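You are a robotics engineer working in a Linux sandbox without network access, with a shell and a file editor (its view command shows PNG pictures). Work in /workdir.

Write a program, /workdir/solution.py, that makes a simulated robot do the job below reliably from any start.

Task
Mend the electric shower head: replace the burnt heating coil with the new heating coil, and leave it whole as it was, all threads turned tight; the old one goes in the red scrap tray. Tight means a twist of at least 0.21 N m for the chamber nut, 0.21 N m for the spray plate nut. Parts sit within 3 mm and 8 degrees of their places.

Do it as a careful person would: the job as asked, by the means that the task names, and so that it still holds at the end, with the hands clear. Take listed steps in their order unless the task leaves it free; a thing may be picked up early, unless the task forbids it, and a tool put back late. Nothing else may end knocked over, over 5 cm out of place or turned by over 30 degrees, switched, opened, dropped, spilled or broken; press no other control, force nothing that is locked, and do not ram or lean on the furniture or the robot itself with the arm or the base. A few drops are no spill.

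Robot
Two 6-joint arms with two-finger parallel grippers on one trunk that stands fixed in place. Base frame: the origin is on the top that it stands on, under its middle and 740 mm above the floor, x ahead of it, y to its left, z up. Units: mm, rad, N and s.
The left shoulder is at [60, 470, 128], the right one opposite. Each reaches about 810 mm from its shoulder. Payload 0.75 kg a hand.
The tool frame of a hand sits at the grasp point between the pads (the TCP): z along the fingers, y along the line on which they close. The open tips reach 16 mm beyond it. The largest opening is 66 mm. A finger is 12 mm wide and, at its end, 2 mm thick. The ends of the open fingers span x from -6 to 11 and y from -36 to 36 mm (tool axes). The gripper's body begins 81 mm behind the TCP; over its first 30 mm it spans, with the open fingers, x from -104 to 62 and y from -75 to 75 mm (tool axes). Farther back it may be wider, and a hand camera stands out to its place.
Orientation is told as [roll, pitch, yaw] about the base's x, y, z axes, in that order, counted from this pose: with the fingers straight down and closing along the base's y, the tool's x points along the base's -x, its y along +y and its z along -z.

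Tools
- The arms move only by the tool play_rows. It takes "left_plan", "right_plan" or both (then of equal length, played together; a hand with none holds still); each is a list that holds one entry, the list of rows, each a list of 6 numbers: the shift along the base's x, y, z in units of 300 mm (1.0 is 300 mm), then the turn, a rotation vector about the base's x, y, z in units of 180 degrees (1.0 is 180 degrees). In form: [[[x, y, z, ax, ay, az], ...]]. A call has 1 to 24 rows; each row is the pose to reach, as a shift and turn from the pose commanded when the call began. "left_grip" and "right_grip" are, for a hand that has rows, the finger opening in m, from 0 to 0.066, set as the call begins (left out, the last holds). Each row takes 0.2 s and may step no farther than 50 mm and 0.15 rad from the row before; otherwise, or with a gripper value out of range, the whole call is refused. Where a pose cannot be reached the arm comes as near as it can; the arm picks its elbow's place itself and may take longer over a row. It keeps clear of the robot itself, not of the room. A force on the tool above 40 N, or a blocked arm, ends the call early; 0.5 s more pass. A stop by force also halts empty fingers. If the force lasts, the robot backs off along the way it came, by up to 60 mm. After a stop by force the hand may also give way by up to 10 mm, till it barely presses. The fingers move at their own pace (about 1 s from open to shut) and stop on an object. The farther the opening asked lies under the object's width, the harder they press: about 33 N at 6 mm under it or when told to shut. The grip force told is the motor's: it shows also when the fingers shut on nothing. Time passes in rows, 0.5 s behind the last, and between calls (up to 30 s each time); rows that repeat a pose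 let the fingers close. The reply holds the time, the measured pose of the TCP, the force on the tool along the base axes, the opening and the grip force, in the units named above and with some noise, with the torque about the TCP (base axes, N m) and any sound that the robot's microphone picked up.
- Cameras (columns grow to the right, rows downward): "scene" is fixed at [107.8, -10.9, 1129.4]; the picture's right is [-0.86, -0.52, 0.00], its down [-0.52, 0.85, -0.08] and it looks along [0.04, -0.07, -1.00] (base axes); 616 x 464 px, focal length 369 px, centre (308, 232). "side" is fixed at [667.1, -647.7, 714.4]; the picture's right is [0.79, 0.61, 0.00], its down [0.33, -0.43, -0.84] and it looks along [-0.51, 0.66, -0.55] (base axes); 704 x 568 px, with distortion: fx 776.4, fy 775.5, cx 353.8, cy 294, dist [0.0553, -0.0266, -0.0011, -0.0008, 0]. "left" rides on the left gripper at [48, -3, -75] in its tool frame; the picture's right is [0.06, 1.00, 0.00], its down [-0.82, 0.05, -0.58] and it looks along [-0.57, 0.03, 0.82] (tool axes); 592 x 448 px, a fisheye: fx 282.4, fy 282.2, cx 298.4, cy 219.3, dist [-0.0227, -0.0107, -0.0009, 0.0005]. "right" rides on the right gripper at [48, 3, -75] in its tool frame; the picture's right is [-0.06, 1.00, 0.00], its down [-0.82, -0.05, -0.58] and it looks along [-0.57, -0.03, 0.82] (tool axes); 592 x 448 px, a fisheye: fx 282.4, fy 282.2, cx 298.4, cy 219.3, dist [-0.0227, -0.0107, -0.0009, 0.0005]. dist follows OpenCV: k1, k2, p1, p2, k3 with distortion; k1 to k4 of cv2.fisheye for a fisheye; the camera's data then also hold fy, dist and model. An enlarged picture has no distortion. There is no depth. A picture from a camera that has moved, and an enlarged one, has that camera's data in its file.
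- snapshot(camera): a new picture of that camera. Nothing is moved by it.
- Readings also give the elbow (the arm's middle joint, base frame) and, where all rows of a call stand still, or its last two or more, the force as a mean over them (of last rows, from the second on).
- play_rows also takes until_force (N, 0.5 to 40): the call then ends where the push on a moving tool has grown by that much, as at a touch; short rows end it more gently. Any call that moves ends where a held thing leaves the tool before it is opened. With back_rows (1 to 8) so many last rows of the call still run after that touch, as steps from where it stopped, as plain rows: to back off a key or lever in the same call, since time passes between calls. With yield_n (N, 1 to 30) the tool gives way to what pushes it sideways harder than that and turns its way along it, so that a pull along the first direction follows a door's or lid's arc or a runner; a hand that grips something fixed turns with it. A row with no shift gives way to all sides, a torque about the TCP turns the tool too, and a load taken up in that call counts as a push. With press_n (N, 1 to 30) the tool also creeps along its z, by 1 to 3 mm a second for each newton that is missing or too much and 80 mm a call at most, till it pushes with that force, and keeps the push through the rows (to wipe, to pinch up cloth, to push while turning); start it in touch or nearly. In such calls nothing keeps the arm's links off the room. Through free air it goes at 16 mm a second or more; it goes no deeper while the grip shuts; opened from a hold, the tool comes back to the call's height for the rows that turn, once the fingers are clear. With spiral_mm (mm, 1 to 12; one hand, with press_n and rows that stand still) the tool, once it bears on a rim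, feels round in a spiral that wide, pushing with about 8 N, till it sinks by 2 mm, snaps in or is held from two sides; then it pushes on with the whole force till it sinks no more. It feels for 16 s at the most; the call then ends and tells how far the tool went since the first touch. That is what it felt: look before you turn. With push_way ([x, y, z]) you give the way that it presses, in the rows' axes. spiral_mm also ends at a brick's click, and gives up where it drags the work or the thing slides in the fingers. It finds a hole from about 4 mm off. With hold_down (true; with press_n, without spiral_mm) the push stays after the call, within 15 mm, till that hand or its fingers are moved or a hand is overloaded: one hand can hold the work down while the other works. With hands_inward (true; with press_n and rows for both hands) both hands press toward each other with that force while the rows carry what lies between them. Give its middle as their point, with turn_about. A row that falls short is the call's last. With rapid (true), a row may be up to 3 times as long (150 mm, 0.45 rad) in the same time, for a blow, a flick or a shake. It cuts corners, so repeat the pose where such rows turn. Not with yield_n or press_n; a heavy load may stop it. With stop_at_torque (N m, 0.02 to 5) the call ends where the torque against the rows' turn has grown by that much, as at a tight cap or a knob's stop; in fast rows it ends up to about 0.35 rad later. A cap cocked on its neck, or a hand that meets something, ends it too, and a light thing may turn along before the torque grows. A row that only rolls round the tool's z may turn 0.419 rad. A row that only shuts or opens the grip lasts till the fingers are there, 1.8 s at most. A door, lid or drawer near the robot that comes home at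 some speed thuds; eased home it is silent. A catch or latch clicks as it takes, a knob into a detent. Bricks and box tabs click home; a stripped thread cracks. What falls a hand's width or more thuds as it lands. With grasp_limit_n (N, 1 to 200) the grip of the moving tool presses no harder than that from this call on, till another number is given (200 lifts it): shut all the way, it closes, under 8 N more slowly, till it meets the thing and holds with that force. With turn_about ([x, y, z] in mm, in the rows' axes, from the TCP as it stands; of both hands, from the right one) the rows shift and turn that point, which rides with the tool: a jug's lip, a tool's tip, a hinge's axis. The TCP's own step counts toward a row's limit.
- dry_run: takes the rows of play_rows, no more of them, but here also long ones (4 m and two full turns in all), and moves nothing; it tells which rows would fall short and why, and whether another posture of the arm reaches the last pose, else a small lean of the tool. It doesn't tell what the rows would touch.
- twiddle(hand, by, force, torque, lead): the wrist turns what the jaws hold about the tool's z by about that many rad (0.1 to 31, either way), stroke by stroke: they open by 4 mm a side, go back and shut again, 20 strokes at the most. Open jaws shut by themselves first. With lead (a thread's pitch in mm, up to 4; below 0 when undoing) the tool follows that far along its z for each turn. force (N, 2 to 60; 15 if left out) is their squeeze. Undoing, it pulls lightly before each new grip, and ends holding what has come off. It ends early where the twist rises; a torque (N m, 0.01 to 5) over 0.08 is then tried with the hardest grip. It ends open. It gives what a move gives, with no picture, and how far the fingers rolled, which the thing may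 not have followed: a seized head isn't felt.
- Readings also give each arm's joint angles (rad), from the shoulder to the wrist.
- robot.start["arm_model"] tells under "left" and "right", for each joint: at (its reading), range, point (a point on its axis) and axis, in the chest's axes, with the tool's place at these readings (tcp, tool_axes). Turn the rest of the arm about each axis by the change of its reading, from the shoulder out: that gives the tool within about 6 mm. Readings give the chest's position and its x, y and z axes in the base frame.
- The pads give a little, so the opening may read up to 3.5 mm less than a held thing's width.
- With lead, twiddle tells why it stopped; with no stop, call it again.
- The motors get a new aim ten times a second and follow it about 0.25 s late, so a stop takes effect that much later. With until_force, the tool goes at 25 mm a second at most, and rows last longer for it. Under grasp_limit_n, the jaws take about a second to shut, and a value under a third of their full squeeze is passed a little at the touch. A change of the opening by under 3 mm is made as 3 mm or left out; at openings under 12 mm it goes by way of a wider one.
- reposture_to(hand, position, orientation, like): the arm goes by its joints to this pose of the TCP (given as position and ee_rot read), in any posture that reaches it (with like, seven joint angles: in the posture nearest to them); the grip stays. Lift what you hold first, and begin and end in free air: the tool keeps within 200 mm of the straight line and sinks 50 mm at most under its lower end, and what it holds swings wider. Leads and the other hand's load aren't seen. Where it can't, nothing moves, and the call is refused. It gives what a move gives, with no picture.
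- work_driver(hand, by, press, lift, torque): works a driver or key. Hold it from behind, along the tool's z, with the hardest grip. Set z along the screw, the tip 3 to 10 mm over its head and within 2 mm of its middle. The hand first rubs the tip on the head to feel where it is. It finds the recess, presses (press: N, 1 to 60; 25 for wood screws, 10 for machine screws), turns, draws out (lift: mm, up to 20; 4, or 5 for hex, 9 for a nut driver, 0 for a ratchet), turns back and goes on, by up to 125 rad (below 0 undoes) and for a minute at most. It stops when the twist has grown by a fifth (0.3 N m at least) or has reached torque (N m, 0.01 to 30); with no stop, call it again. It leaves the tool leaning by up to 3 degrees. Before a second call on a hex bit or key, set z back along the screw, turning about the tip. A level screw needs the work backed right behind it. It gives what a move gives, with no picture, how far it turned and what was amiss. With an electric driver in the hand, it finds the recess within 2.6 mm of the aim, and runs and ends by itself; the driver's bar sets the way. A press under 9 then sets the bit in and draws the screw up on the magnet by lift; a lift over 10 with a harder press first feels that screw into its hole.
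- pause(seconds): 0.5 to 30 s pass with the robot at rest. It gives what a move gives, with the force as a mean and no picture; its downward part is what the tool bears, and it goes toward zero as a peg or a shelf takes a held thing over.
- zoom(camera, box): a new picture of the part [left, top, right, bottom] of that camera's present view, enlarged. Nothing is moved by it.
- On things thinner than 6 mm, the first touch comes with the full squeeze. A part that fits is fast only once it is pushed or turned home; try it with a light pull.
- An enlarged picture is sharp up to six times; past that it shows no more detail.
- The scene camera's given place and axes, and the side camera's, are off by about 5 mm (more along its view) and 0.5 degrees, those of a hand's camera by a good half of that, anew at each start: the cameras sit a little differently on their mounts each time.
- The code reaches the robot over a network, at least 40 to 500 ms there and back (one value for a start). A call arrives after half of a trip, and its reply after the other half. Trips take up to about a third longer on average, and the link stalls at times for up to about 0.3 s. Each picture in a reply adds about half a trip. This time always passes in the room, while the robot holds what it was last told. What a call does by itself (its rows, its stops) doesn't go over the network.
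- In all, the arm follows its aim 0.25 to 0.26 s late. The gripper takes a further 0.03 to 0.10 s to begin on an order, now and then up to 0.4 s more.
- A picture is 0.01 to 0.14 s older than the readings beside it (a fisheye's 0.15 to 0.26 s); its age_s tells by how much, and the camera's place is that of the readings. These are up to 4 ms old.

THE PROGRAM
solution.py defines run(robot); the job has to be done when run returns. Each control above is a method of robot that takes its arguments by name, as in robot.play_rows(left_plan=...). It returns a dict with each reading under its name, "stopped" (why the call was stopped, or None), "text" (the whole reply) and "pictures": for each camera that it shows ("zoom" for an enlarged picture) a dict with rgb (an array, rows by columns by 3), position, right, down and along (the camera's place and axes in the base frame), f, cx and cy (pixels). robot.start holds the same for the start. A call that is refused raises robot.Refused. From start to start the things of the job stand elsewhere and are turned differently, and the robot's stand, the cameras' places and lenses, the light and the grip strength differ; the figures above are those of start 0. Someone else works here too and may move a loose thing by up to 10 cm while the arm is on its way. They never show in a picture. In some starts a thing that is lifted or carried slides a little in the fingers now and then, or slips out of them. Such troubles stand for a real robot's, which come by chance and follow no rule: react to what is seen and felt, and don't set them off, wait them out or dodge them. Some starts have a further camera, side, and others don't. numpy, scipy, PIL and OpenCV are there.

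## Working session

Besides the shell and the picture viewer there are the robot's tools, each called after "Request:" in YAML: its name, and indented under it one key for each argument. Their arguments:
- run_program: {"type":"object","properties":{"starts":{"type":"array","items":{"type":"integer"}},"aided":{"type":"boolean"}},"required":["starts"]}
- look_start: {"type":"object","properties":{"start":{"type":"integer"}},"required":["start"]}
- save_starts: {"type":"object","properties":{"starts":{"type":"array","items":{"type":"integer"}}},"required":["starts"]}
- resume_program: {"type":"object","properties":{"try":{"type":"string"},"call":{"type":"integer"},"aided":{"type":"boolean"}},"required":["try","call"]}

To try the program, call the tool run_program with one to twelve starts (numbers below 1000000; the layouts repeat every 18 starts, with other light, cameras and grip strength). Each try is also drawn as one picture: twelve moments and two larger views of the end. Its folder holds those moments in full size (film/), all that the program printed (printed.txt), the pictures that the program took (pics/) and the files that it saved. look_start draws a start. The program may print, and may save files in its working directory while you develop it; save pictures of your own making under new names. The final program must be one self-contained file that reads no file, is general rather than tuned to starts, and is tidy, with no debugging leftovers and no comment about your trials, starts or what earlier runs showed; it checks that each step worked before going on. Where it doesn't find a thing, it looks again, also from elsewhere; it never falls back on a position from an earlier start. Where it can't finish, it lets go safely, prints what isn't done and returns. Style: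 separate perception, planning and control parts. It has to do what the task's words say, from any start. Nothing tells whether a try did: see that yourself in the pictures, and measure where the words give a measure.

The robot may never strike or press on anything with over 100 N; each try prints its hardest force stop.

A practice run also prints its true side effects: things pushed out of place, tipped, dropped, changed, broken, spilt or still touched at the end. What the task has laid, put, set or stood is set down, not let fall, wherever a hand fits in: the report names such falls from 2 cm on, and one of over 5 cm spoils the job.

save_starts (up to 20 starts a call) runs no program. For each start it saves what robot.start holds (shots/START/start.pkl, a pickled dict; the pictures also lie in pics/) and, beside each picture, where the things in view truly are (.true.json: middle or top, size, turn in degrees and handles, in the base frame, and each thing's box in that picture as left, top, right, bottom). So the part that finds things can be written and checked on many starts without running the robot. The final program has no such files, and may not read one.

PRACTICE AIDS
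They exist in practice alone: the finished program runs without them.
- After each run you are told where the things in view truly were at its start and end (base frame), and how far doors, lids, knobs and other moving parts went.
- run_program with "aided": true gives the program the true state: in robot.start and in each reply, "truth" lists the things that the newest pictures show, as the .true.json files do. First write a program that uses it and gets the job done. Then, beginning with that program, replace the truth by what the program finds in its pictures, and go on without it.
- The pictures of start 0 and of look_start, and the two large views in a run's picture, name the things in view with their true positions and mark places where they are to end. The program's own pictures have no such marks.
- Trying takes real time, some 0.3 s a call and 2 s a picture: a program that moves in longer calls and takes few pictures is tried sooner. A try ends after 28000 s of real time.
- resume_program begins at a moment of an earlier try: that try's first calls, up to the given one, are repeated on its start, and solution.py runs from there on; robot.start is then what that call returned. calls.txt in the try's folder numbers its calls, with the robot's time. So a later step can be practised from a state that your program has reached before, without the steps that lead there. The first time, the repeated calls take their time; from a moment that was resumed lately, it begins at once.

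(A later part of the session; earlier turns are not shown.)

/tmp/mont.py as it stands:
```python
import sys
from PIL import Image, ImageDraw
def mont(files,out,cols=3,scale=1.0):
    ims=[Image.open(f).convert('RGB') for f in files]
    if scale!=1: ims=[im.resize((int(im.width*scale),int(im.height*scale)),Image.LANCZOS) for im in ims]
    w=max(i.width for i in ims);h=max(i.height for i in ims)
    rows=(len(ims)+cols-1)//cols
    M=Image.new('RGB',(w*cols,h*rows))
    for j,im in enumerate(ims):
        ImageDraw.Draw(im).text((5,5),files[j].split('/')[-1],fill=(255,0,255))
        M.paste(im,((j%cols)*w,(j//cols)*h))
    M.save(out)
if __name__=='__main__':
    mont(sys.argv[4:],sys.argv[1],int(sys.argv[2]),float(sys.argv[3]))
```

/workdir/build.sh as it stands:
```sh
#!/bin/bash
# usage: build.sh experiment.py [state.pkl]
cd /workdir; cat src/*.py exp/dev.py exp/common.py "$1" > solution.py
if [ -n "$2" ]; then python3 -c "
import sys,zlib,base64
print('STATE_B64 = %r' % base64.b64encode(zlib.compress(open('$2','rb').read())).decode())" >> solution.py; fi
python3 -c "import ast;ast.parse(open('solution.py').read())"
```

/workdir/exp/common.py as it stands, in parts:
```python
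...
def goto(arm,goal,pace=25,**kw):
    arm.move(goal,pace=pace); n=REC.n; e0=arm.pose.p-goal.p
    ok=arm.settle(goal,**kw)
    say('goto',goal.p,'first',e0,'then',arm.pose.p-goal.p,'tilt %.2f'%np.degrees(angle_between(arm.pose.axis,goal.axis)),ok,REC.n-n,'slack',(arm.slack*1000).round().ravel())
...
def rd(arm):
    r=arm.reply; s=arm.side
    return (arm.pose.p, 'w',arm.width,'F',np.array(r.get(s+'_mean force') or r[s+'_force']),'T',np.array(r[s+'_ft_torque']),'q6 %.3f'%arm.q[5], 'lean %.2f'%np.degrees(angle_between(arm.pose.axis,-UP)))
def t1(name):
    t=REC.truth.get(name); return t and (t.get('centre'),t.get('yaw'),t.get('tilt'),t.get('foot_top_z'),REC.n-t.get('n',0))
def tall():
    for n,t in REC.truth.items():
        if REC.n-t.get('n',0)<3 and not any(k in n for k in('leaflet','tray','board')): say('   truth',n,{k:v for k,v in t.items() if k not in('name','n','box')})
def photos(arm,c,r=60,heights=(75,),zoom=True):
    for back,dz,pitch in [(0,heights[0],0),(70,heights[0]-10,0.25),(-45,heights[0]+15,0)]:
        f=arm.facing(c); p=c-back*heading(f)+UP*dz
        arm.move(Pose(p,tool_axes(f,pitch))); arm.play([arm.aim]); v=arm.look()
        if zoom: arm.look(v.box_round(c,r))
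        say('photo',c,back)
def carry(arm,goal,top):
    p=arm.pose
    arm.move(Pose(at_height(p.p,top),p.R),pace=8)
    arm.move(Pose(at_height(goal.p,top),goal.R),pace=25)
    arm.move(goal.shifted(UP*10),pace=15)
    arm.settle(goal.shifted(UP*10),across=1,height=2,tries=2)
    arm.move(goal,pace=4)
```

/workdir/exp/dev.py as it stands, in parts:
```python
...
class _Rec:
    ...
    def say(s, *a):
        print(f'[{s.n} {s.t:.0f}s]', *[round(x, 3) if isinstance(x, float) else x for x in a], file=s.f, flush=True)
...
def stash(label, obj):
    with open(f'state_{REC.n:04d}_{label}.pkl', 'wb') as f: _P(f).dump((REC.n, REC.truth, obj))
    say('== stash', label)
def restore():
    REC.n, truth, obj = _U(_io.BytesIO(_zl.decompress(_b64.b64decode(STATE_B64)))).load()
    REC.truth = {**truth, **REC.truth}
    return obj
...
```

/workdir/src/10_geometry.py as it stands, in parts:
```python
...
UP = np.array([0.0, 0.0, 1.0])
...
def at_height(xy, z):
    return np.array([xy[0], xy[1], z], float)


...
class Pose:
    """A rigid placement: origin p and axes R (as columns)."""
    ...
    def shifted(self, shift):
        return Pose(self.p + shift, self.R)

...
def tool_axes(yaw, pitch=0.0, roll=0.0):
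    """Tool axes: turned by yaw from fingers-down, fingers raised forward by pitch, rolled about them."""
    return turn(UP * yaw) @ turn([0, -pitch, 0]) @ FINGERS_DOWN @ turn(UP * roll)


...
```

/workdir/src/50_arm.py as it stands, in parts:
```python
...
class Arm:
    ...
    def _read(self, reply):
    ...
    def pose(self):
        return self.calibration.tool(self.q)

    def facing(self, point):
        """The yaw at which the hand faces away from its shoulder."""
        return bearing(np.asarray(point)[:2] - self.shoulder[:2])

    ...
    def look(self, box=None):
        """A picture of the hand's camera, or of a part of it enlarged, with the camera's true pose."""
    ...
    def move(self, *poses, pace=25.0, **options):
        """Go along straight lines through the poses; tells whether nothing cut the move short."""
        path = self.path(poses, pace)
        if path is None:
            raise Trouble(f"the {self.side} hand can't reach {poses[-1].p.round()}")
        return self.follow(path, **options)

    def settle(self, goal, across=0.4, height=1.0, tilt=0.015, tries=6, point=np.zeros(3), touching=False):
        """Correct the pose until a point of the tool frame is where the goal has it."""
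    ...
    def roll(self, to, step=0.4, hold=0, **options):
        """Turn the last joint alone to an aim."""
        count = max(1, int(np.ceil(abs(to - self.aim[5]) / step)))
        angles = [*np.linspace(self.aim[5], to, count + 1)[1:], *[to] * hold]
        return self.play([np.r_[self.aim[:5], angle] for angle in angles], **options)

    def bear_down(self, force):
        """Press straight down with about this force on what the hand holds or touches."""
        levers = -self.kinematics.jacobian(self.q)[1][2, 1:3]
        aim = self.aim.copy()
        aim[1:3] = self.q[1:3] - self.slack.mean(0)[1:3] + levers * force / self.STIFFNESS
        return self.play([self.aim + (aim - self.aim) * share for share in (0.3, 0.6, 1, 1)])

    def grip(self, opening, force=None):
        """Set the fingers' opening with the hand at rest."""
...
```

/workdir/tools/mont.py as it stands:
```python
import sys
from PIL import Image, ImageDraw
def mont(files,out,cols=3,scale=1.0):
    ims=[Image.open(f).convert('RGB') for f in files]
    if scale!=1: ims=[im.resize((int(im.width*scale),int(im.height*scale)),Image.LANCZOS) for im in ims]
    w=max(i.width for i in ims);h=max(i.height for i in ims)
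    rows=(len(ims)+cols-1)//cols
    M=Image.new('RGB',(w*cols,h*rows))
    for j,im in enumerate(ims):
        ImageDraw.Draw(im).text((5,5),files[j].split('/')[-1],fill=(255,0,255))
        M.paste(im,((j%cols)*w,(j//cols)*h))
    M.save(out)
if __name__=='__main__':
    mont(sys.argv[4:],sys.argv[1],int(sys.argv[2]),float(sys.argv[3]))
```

View /workdir/v/m.png

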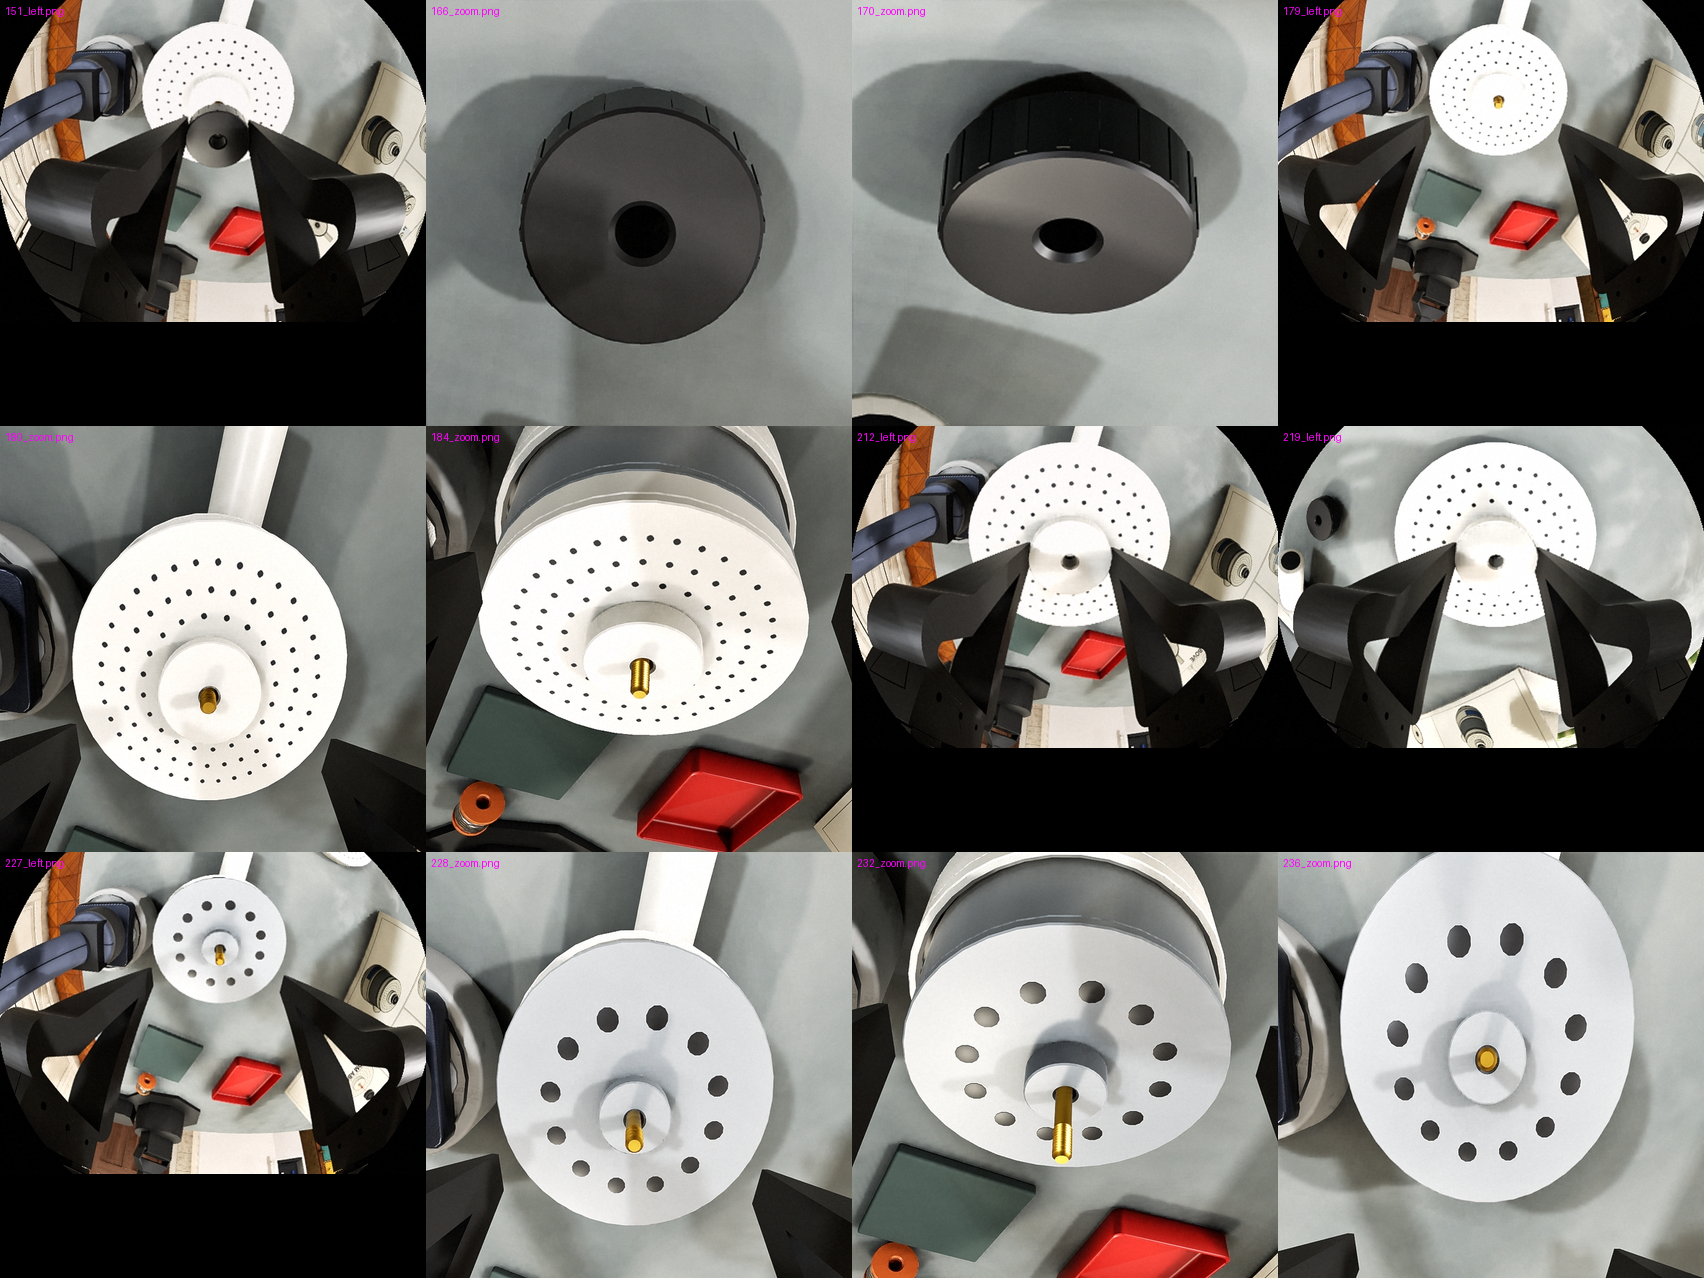

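```bash
cd /workdir && cat > exp/e5.py <<'E'


def experiment(robot):
    L,face=restore(); L._read(robot.start)
    f=L.facing(face.p); c=np.array([123.6,11.0,0])
    goto(L,Pose(at_height(c,150),tool_axes(f)),tries=3); goto(L,Pose(at_height(c,108.5),tool_axes(f)),pace=5,tries=3)
    L.grip(0,20); say(*rd(L)); L.look()
    p=L.pose; L.move(p.shifted(UP*30),pace=4); L.look(); tall()
    L.move(p.shifted(UP*95),pace=6); L.look(); tall()
    spot=np.array([130,260,0.]); carry(L,Pose(spot+UP*62,tool_axes(L.facing(spot))),205); L.look(); tall()
    L.grip(66); L.move(L.pose.shifted(UP*60),pace=10); L.look(); tall()
    L.move(L.pose.shifted(UP*70))
    photos(L,c+UP*70,65,(105,)); tall()
    photos(L,c+UP*75,30,(85,)); tall()
    stash('brass',(L,face))
E
./build.sh exp/e5.py runs/011_start2/state_0202_bowl.pkl
```

```text
(no output)
```

Request:
resume_program:
  try: "011_start2"
  call: 202
  aided: true

```text
start 2: the program ran to its end; ended at 316 s after 48 calls; force stops 0; side effects: none; picture: runs/012_start2/film.png
truly, at the start (base frame, mm): shower head body middle [157.0, 13.0, 64.0], turned -75.0 degrees; spreader bowl middle [135.0, 7.0, 74.0], turned -75.0 degrees; spray plate middle [135.0, 7.0, 103.0], turned -75.0 degrees; new heating coil middle [30.0, -317.0, 17.0], turned 170.0 degrees; spray plate nut middle [135.0, 7.0, 123.0], turned -75.0 degrees; scrap tray top [234.0, -273.0, 4.0], turned -101.0 degrees; red scrap tray middle [234.0, -273.0, 13.0], turned -101.0 degrees; shower head leaflet middle [442.0, -99.0, 133.0], turned -91.0 degrees; spare coil board middle [71.0, -230.0, 5.0], turned -108.0 degrees
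truly, at the end (base frame, mm): shower head body middle [124.0, 34.0, 64.0], turned -3.0 degrees; heating chamber middle [123.0, 11.0, 47.0], turned -3.0 degrees; spreader bowl middle [132.0, 259.0, 28.0], turned 8.0 degrees; spray plate middle [251.0, 199.0, 13.0], turned 24.0 degrees; new heating coil middle [30.0, -317.0, 17.0], turned 170.0 degrees; chamber nut middle [123.0, 11.0, 78.0], turned -3.0 degrees; spray plate nut middle [141.0, 151.0, 7.0], turned 163.0 degrees; burnt heating coil middle [123.0, 11.0, 45.0], turned -3.0 degrees; scrap tray top [234.0, -273.0, 4.0], turned -101.0 degrees; spare coil board middle [71.0, -230.0, 5.0], turned -108.0 degrees; red scrap tray middle [234.0, -273.0, 13.0], turned -101.0 degrees; shower head leaflet middle [442.0, -99.0, 133.0], turned -91.0 degrees
```

```bash
cd /workdir && cut -c1-250 runs/012_start2/trace.txt | grep -v "new heat\|spray plate" | awk '!s[substr($0,index($0,"]"))]++'; ls runs/012_start2/pics/*.png | xargs -n1 basename | tr '\n' ' '; python3 tools/mont.py v/m.png 4 0.72 $(ls runs/012_start2/pics/*left.png | sed -n '1p;3,6p') runs/012_start2/pics/*zoom.png
```

```text
[206 269s] goto [123.6  11.  150. ] first [ 0.91 -3.59 -5.36] then [ 0.4  -2.48  3.55] tilt 0.76 False 3 slack [-3.  4. -8. -3.  0. -5.  2. 38.  9.  0.  9.  4.]
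[210 275s] goto [123.6  11.  108.5] first [-0.52  1.03 -2.96] then [-0.2  -0.25 -1.69] tilt 0.17 False 3 slack [-3.  5. -3. -3. -3. -1.  3. 35. 15.  2.  4.  4.]
[212 278s] [123.4   10.85 106.41] w 26.9 F [0.15 0.25 5.55] T [0.08 0.08 0.03] q6 0.036 lean 0.17
[215 281s]    truth shower head body {'centre': [124.0, 34.0, 64.0], 'size': [120.0, 166.0, 128.0], 'yaw': -3.0, 'tilt': 0, 'foot_top_z': [0.0, 128.0]}
[215 281s]    truth spreader bowl {'centre': [124.0, 11.0, 103.0], 'size': [110.0, 110.0, 55.0], 'yaw': -3.0, 'tilt': 0, 'foot_top_z': [75.0, 131.0]}
[217 284s]    truth spreader bowl {'centre': [124.0, 11.0, 166.0], 'size': [110.0, 110.0, 55.0], 'yaw': -3.0, 'tilt': 0, 'foot_top_z': [139.0, 194.0]}
[222 292s]    truth spreader bowl {'centre': [132.0, 260.0, 30.0], 'size': [110.0, 110.0, 55.0], 'yaw': 8.0, 'tilt': 0, 'foot_top_z': [2.0, 58.0]}
[222 292s]    truth heating chamber {'centre': [123.0, 11.0, 47.0], 'size': [49.0, 49.0, 50.0], 'yaw': -3.0, 'tilt': 0, 'foot_top_z': [22.0, 72.0]}
[222 292s]    truth chamber nut {'centre': [123.0, 11.0, 78.0], 'size': [32.0, 30.0, 12.0], 'yaw': -3.0, 'tilt': 0, 'foot_top_z': [72.0, 83.0]}
[225 297s]    truth spreader bowl {'centre': [132.0, 259.0, 28.0], 'size': [110.0, 110.0, 55.0], 'yaw': 8.0, 'tilt': 0, 'foot_top_z': [0.0, 55.0]}
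[230 302s] photo [123.6  11.   70. ] 0
[234 305s] photo [123.6  11.   70. ] 70
[238 308s] photo [123.6  11.   70. ] -45
[238 308s]    truth burnt heating coil {'centre': [123.0, 11.0, 45.0], 'size': [38.0, 36.0, 40.0], 'yaw': -3.0, 'tilt': 0, 'foot_top_z': [25.0, 65.0]}
[242 310s] photo [123.6  11.   75. ] 0
[246 313s] photo [123.6  11.   75. ] 70
[250 316s] photo [123.6  11.   75. ] -45
[250 316s] == stash brass
238_zoom.png 250_left.png 252_left.png 254_left.png 260_left.png 263_left.png 267_left.png 268_zoom.png 272_left.png 273_zoom.png 276_left.png 277_zoom.png 280_left.png 281_zoom.png 284_left.png 285_zoom.png 288_left.png 289_zoom.png 
```

View /workdir/v/m.png

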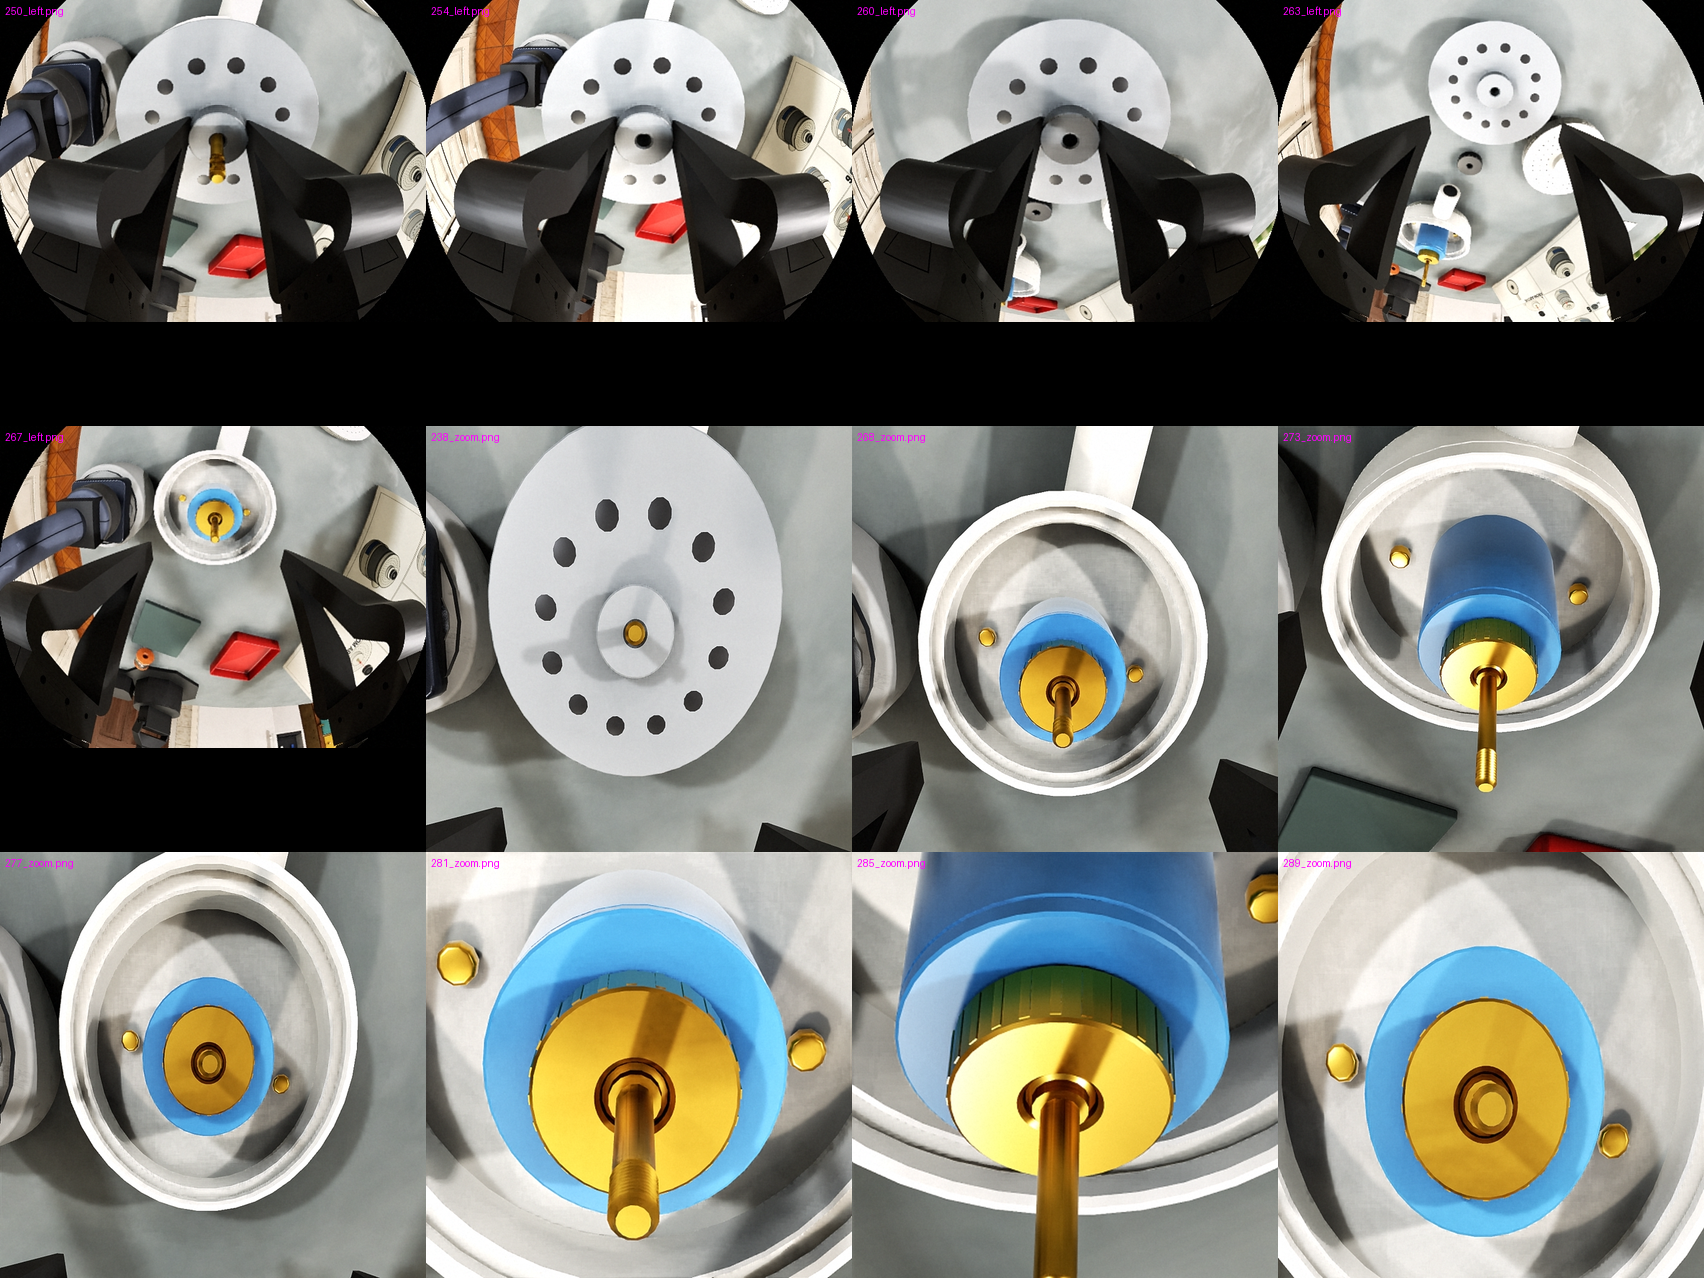

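```bash
cd /workdir && cat > exp/e6.py <<'E'


def experiment(robot):
    L,face=restore(); L._read(robot.start)
    f=L.facing(face.p); c=np.array([123.4,11.0,0])
    goto(L,Pose(at_height(c,160),tool_axes(f-2.8)),tries=1); goto(L,Pose(at_height(c,91),tool_axes(f-2.8)),pace=8,tries=5)
    total=0
    for k in range(7):
        L.grip(0,200); say('grip',*rd(L))
        L.bear_down(15 if k==0 else 8)
        if k==0:
            for j in range(6):
                L.roll(L.aim[5]+0.02); say(L.twist,'lag %.1f'%((L.aim-L.q)[5]*1000))
        total+=2.8-L.aim[5]
        L.roll(2.8); say(*rd(L))
        L.bear_down(0)
        L.grip(44); say('open',*rd(L))
        L.roll(-2.8); v=L.look(); say('turns %.2f'%(total/6.283),*rd(L),t1('chamber nut'),t1('shower head body'))
        T=robot.truth['chamber nut']; z=T['foot_top_z'][0]
        goal=Pose(at_height(T['centre'],z+19),tool_axes(f-2.8)); n=REC.n
        L.settle(goal,across=1,height=1.5,tries=3); say('settled',L.pose.p-goal.p,REC.n-n)
    L.roll(0); L.grip(0,15); say(*rd(L)); L.look()
    p=L.pose; L.move(p.shifted(UP*15),pace=4); L.look(); tall()
    L.move(Pose(at_height(p.p,160),p.R),pace=6); L.look(); tall()
    spot=np.array([215,105,0.]); carry(L,Pose(spot+UP*18,tool_axes(L.facing(spot))),170); L.look(); tall()
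    L.grip(66); L.move(L.pose.shifted(UP*60),pace=10); L.look(); tall()
    L.move(L.pose.shifted(UP*90))
    photos(L,c+UP*75,40,(85,)); tall()
    stash('chamber',(L,face))
E
./build.sh exp/e6.py runs/012_start2/state_0250_brass.pkl
```

```text
(no output)
```

Request:
resume_program:
  try: "012_start2"
  call: 250
  aided: true

```text
start 2: the program ran to its end; ended at 475 s after 113 calls; force stops 0; side effects: none; picture: runs/013_start2/film.png
truly, at the start (base frame, mm): shower head body middle [157.0, 13.0, 64.0], turned -75.0 degrees; spreader bowl middle [135.0, 7.0, 74.0], turned -75.0 degrees; spray plate middle [135.0, 7.0, 103.0], turned -75.0 degrees; new heating coil middle [30.0, -317.0, 17.0], turned 170.0 degrees; spray plate nut middle [135.0, 7.0, 123.0], turned -75.0 degrees; scrap tray top [234.0, -273.0, 4.0], turned -101.0 degrees; red scrap tray middle [234.0, -273.0, 13.0], turned -101.0 degrees; shower head leaflet middle [442.0, -99.0, 133.0], turned -91.0 degrees; spare coil board middle [71.0, -230.0, 5.0], turned -108.0 degrees
truly, at the end (base frame, mm): shower head body middle [113.0, 34.0, 64.0], turned 35.0 degrees; heating chamber middle [127.0, 15.0, 47.0], turned 37.0 degrees; spreader bowl middle [132.0, 259.0, 28.0], turned 8.0 degrees; spray plate middle [251.0, 199.0, 13.0], turned 24.0 degrees; new heating coil middle [30.0, -317.0, 17.0], turned 170.0 degrees; chamber nut middle [216.0, 103.0, 6.0], turned 80.0 degrees; spray plate nut middle [141.0, 151.0, 7.0], turned 163.0 degrees; burnt heating coil middle [127.0, 15.0, 45.0], turned 35.0 degrees; scrap tray top [234.0, -273.0, 4.0], turned -101.0 degrees; spare coil board middle [71.0, -230.0, 5.0], turned -108.0 degrees; red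 scrap tray middle [234.0, -273.0, 13.0], turned -101.0 degrees; shower head leaflet middle [442.0, -99.0, 133.0], turned -91.0 degrees
```

```bash
cd /workdir && cut -c1-250 runs/013_start2/trace.txt | grep -v "new heat\|spray plate\|open\|bowl" | awk '!s[substr($0,index($0,"]"))]++'; ls runs/013_start2/*.pkl;  python3 tools/mont.py v/m.png 4 0.72 $(ls runs/013_start2/pics/*left.png | sed -n '2p;9,13p') $(ls runs/013_start2/pics/*zoom.png | tail -2)
```

```text
[253 324s] goto [123.4  11.  160. ] first [-1.34 -0.49 -2.62] then [ 0.15  0.13 -2.35] tilt 0.25 False 1 slack [-3.  4. -2. -3. -4. -1.  4. 32. 15. -0.  9.  1.]
[259 333s] goto [123.4  11.   91. ] first [ 0.97  0.46 -0.07] then [ 0.05  1.15 -1.35] tilt 0.26 False 5 slack [-3.  4. -1. -4.  1. -1.  4. 32. 11. -1.  6.  3.]
[261 335s] grip [122.53  13.24  90.66] w 30.8 F [  0.73 -13.04   0.04] T [0.23 0.   0.03] q6 -2.773 lean 0.24
[263 337s] 0.165 lag 21.5
[264 338s] 0.294 lag 39.8
[265 339s] 0.336 lag 35.2
[267 340s] 0.246 lag 32.0
[268 341s] 0.204 lag 29.2
[269 345s] [110.1   17.33  87.07] w 29.8 F [-3.8  1.9 20.7] T [-0.12 -0.06 -0.1 ] q6 2.781 lean 1.82
[273 351s] turns 0.87 [123.51  16.69  87.3 ] w 43.8 F [-0.6 -0.3 -1.3] T [-0.12  0.07  0.01] q6 -2.796 lean 1.17 ([125.0, 14.0, 78.0], -68.0, 0, [73.0, 84.0], 0) ([112.0, 33.0, 64.0], 33.0, 0, [0.0, 128.0], 0)
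[274 352s] settled [-0.19  0.06 -0.16] 1
[276 354s] grip [124.92  13.37  93.12] w 29.8 F [ 0.26 -3.45  0.14] T [0.04 0.02 0.  ] q6 -2.772 lean 0.21
[278 359s] [124.64  12.76  93.02] w 29.7 F [-0.1  1.5 10. ] T [ 0.05  0.25 -0.02] q6 2.790 lean 0.42
[282 365s] turns 1.75 [125.38  13.44  93.5 ] w 43.7 F [ 0.5 -2.5  0.4] T [0.15 0.04 0.03] q6 -2.797 lean 0.18 ([125.0, 13.0, 79.0], -107.0, 0, [73.0, 85.0], 0) ([112.0, 33.0, 64.0], 34.0, 0, [0.0, 128.0], 0)
[282 365s] settled [0.38 0.44 1.5 ] 0
[284 367s] grip [125.14  12.86  93.12] w 30.0 F [ 0.05 -3.82  0.81] T [ 0.26 -0.09  0.03] q6 -2.799 lean 0.46
[286 372s] [124.35  13.07  93.5 ] w 30.0 F [-0.6  0.6  8.8] T [0.03 0.09 0.03] q6 2.789 lean 0.72
[290 378s] turns 2.65 [124.93  14.63  93.61] w 44.0 F [ 0.2 -3.2 -1.2] T [-0.2  -0.03  0.  ] q6 -2.798 lean 0.29 ([125.0, 13.0, 80.0], -145.0, 0, [74.0, 86.0], 0) ([112.0, 33.0, 64.0], 34.0, 0, [0.0, 128.0], 0)
[293 382s] settled [ 0.03 -0.84  0.15] 3
[295 384s] grip [125.42  12.15  93.05] w 30.4 F [-1.63  8.49  0.07] T [-0.35  0.1   0.03] q6 -2.771 lean 0.16
[297 389s] [124.63  12.36  92.74] w 30.1 F [-0.4 -2.2  7.6] T [ 0.22  0.16 -0.04] q6 2.788 lean 0.10
[301 394s] turns 3.53 [125.61  12.5   93.35] w 44.1 F [ 1.  -7.4  0.9] T [ 0.19 -0.07 -0.04] q6 -2.800 lean 0.27 ([126.0, 14.0, 81.0], 177.0, 0, [75.0, 87.0], 0) ([113.0, 33.0, 64.0], 34.0, 0, [0.0, 128.0], 0)
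[302 396s] settled [ 0.57  0.47 -0.85] 1
[304 398s] grip [125.64  15.67  93.06] w 30.7 F [-0.49  2.71 -0.06] T [-0.25  0.02  0.06] q6 -2.800 lean 1.08
[306 403s] [126.15  15.68  92.34] w 30.2 F [-0.4 -4.1 10.8] T [ 0.12  0.07 -0.02] q6 2.788 lean 0.96
[310 409s] turns 4.42 [126.72  16.67  93.02] w 44.2 F [ 0.6  2.2 -1.2] T [-0.22  0.01  0.03] q6 -2.795 lean 1.26 ([127.0, 15.0, 82.0], 142.0, 0, [76.0, 87.0], 0) ([114.0, 34.0, 64.0], 35.0, 0, [0.0, 128.0], 0)
[313 412s] settled [ 0.19 -1.04  1.22] 3
[315 415s] grip [127.49  14.16  95.82] w 30.4 F [  1.31 -11.3   -0.15] T [ 0.28 -0.11  0.06] q6 -2.777 lean 0.86
[317 420s] [125.81  14.06  96.01] w 30.2 F [ 0.4 -6.5  8.7] T [ 0.12  0.06 -0.01] q6 2.786 lean 1.05
[321 425s] turns 5.31 [125.12  16.24  95.38] w 44.2 F [ 1.  -3.1 -1.5] T [-0.23  0.06  0.04] q6 -2.791 lean 0.47 ([127.0, 15.0, 82.0], 103.0, 0, [77.0, 88.0], 0) ([113.0, 34.0, 64.0], 35.0, 0, [0.0, 128.0], 0)
[324 429s] settled [-0.33  0.28 -0.69] 3
[326 431s] grip [126.63  15.86  96.15] w 30.9 F [-0.55  9.54 -0.07] T [-0.21 -0.13  0.  ] q6 -2.785 lean 0.34
[328 436s] [126.34  16.06  96.14] w 30.9 F [ 1.7 -7.2 14.8] T [ 0.21  0.25 -0.01] q6 2.795 lean 0.22
[332 442s] turns 6.20 [123.78  16.61  96.21] w 44.0 F [ 0.7 -6.   0.7] T [ 0.23  0.01 -0.01] q6 -2.792 lean 0.58 ([126.0, 16.0, 83.0], 63.0, 0, [77.0, 89.0], 0) ([113.0, 34.0, 64.0], 35.0, 0, [0.0, 128.0], 0)
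[334 445s] settled [-0.74 -0.24 -0.28] 2
[337 449s] [125.74  16.15  96.23] w 30.2 F [ 0.5  -0.39  0.18] T [-0.02 -0.08  0.02] q6 -0.001 lean 0.26
[340 451s]    truth shower head body {'centre': [113.0, 34.0, 64.0], 'size': [120.0, 166.0, 128.0], 'yaw': 35.0, 'tilt': 0, 'foot_top_z': [0.0, 128.0]}
[340 451s]    truth heating chamber {'centre': [127.0, 15.0, 47.0], 'size': [49.0, 49.0, 50.0], 'yaw': 37.0, 'tilt': 0, 'foot_top_z': [22.0, 72.0]}
[340 451s]    truth chamber nut {'centre': [125.0, 15.0, 99.0], 'size': [32.0, 30.0, 12.0], 'yaw': 64.0, 'tilt': 0, 'foot_top_z': [93.0, 105.0]}
[340 451s]    truth burnt heating coil {'centre': [127.0, 15.0, 45.0], 'size': [38.0, 36.0, 40.0], 'yaw': 35.0, 'tilt': 0, 'foot_top_z': [25.0, 65.0]}
[342 454s]    truth chamber nut {'centre': [126.0, 15.0, 147.0], 'size': [32.0, 30.0, 12.0], 'yaw': 64.0, 'tilt': 1, 'foot_top_z': [141.0, 153.0]}
[347 461s]    truth chamber nut {'centre': [216.0, 103.0, 6.0], 'size': [32.0, 30.0, 12.0], 'yaw': 81.0, 'tilt': 0, 'foot_top_z': [0.0, 12.0]}
[350 465s]    truth chamber nut {'centre': [216.0, 103.0, 6.0], 'size': [32.0, 30.0, 12.0], 'yaw': 80.0, 'tilt': 0, 'foot_top_z': [0.0, 12.0]}
[355 469s] photo [123.4  11.   75. ] 0
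[359 472s] photo [123.4  11.   75. ] 70
[363 475s] photo [123.4  11.   75. ] -45
[363 475s] == stash chamber
runs/013_start2/log.pkl
runs/013_start2/state_0363_chamber.pkl
```

View /workdir/v/m.png

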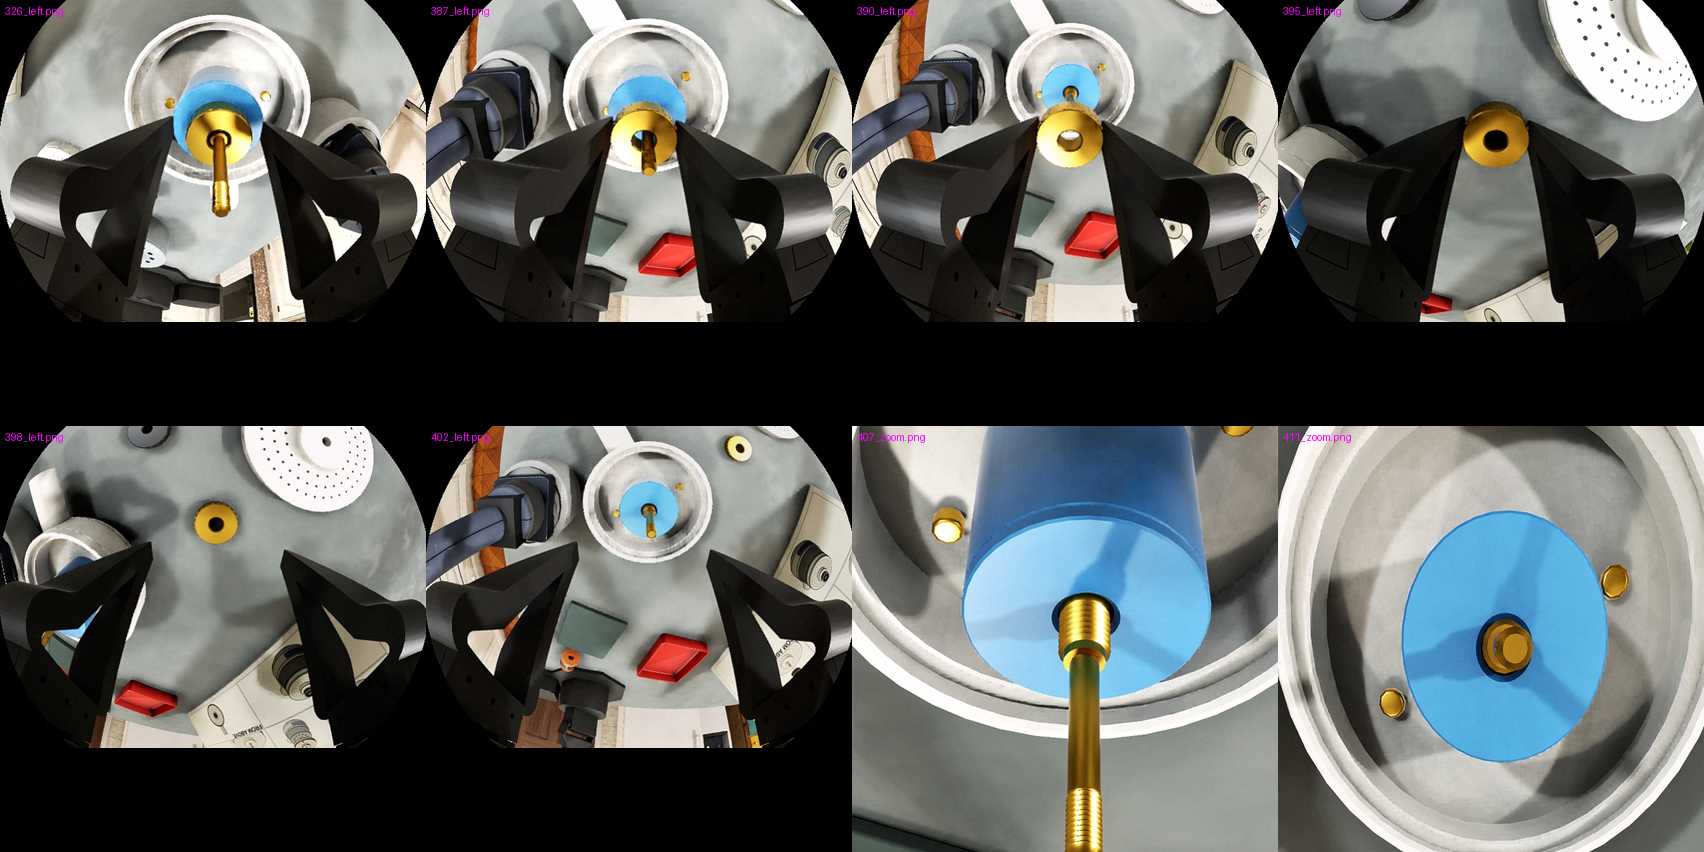

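```bash
cd /workdir && cat > exp/e7.py <<'E'


def experiment(robot):
    L,face=restore(); L._read(robot.start)
    f=L.facing(face.p); c=np.array([123.4,11.0,0])
    goto(L,Pose(at_height(c,160),tool_axes(f-2.8)),tries=1); goto(L,Pose(at_height(c,91),tool_axes(f-2.8)),pace=8,tries=5)
    stash('atbrass',(L,face))
    L.grip(0,200); say('grip',*rd(L))
    L.bear_down(15)
    def rep():
        L.look(); say(*rd(L),'lag %.0f'%((L.aim-L.q)[5]*1000),t1('chamber nut')[:3],t1('shower head body')[:3])
    rep()
    for d in [0.02]*5+[0.05]*4+[0.3]*3+[1.0]*2:
        L.roll(L.aim[5]+d,hold=2); rep()
    L.bear_down(0); rep(); L.bear_down(15); rep()
    for d in [-1.0]*2+[-0.3]*3+[-0.05]*4+[-0.02]*14:
        L.roll(L.aim[5]+d,hold=2); rep()
    L.roll(L.q[5]); rep()
    for d in [0.02]*10:
        L.roll(L.aim[5]+d,hold=2); rep()
E
./build.sh exp/e7.py runs/012_start2/state_0250_brass.pkl
```

```text
(no output)
```

Request:
resume_program:
  try: "012_start2"
  call: 250
  aided: true

```text
start 2: the program ran to its end; ended at 407 s after 113 calls; force stops 0; side effects: shower cup is still touched; shower nut is still touched; picture: runs/014_start2/film.png
truly, at the start (base frame, mm): shower head body middle [157.0, 13.0, 64.0], turned -75.0 degrees; spreader bowl middle [135.0, 7.0, 74.0], turned -75.0 degrees; spray plate middle [135.0, 7.0, 103.0], turned -75.0 degrees; new heating coil middle [30.0, -317.0, 17.0], turned 170.0 degrees; spray plate nut middle [135.0, 7.0, 123.0], turned -75.0 degrees; scrap tray top [234.0, -273.0, 4.0], turned -101.0 degrees; red scrap tray middle [234.0, -273.0, 13.0], turned -101.0 degrees; shower head leaflet middle [442.0, -99.0, 133.0], turned -91.0 degrees; spare coil board middle [71.0, -230.0, 5.0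], turned -108.0 degrees
truly, at the end (base frame, mm): shower head body middle [136.0, 39.0, 64.0], turned -25.0 degrees; heating chamber middle [127.0, 17.0, 47.0], turned -48.0 degrees; spreader bowl middle [132.0, 259.0, 28.0], turned 8.0 degrees; spray plate middle [251.0, 199.0, 13.0], turned 24.0 degrees; new heating coil middle [30.0, -317.0, 17.0], turned 170.0 degrees; chamber nut middle [127.0, 18.0, 78.0], turned 12.0 degrees; spray plate nut middle [141.0, 151.0, 7.0], turned 163.0 degrees; burnt heating coil middle [127.0, 18.0, 45.0], turned -25.0 degrees; scrap tray top [234.0, -273.0, 4.0], turned -101.0 degrees; spare coil board middle [71.0, -230.0, 5.0], turned -108.0 degrees; red scrap tray middle [234.0, -273.0, 13.0], turned -101.0 degrees; shower head leaflet middle [442.0, -99.0, 133.0], turned -91.0 degrees
```

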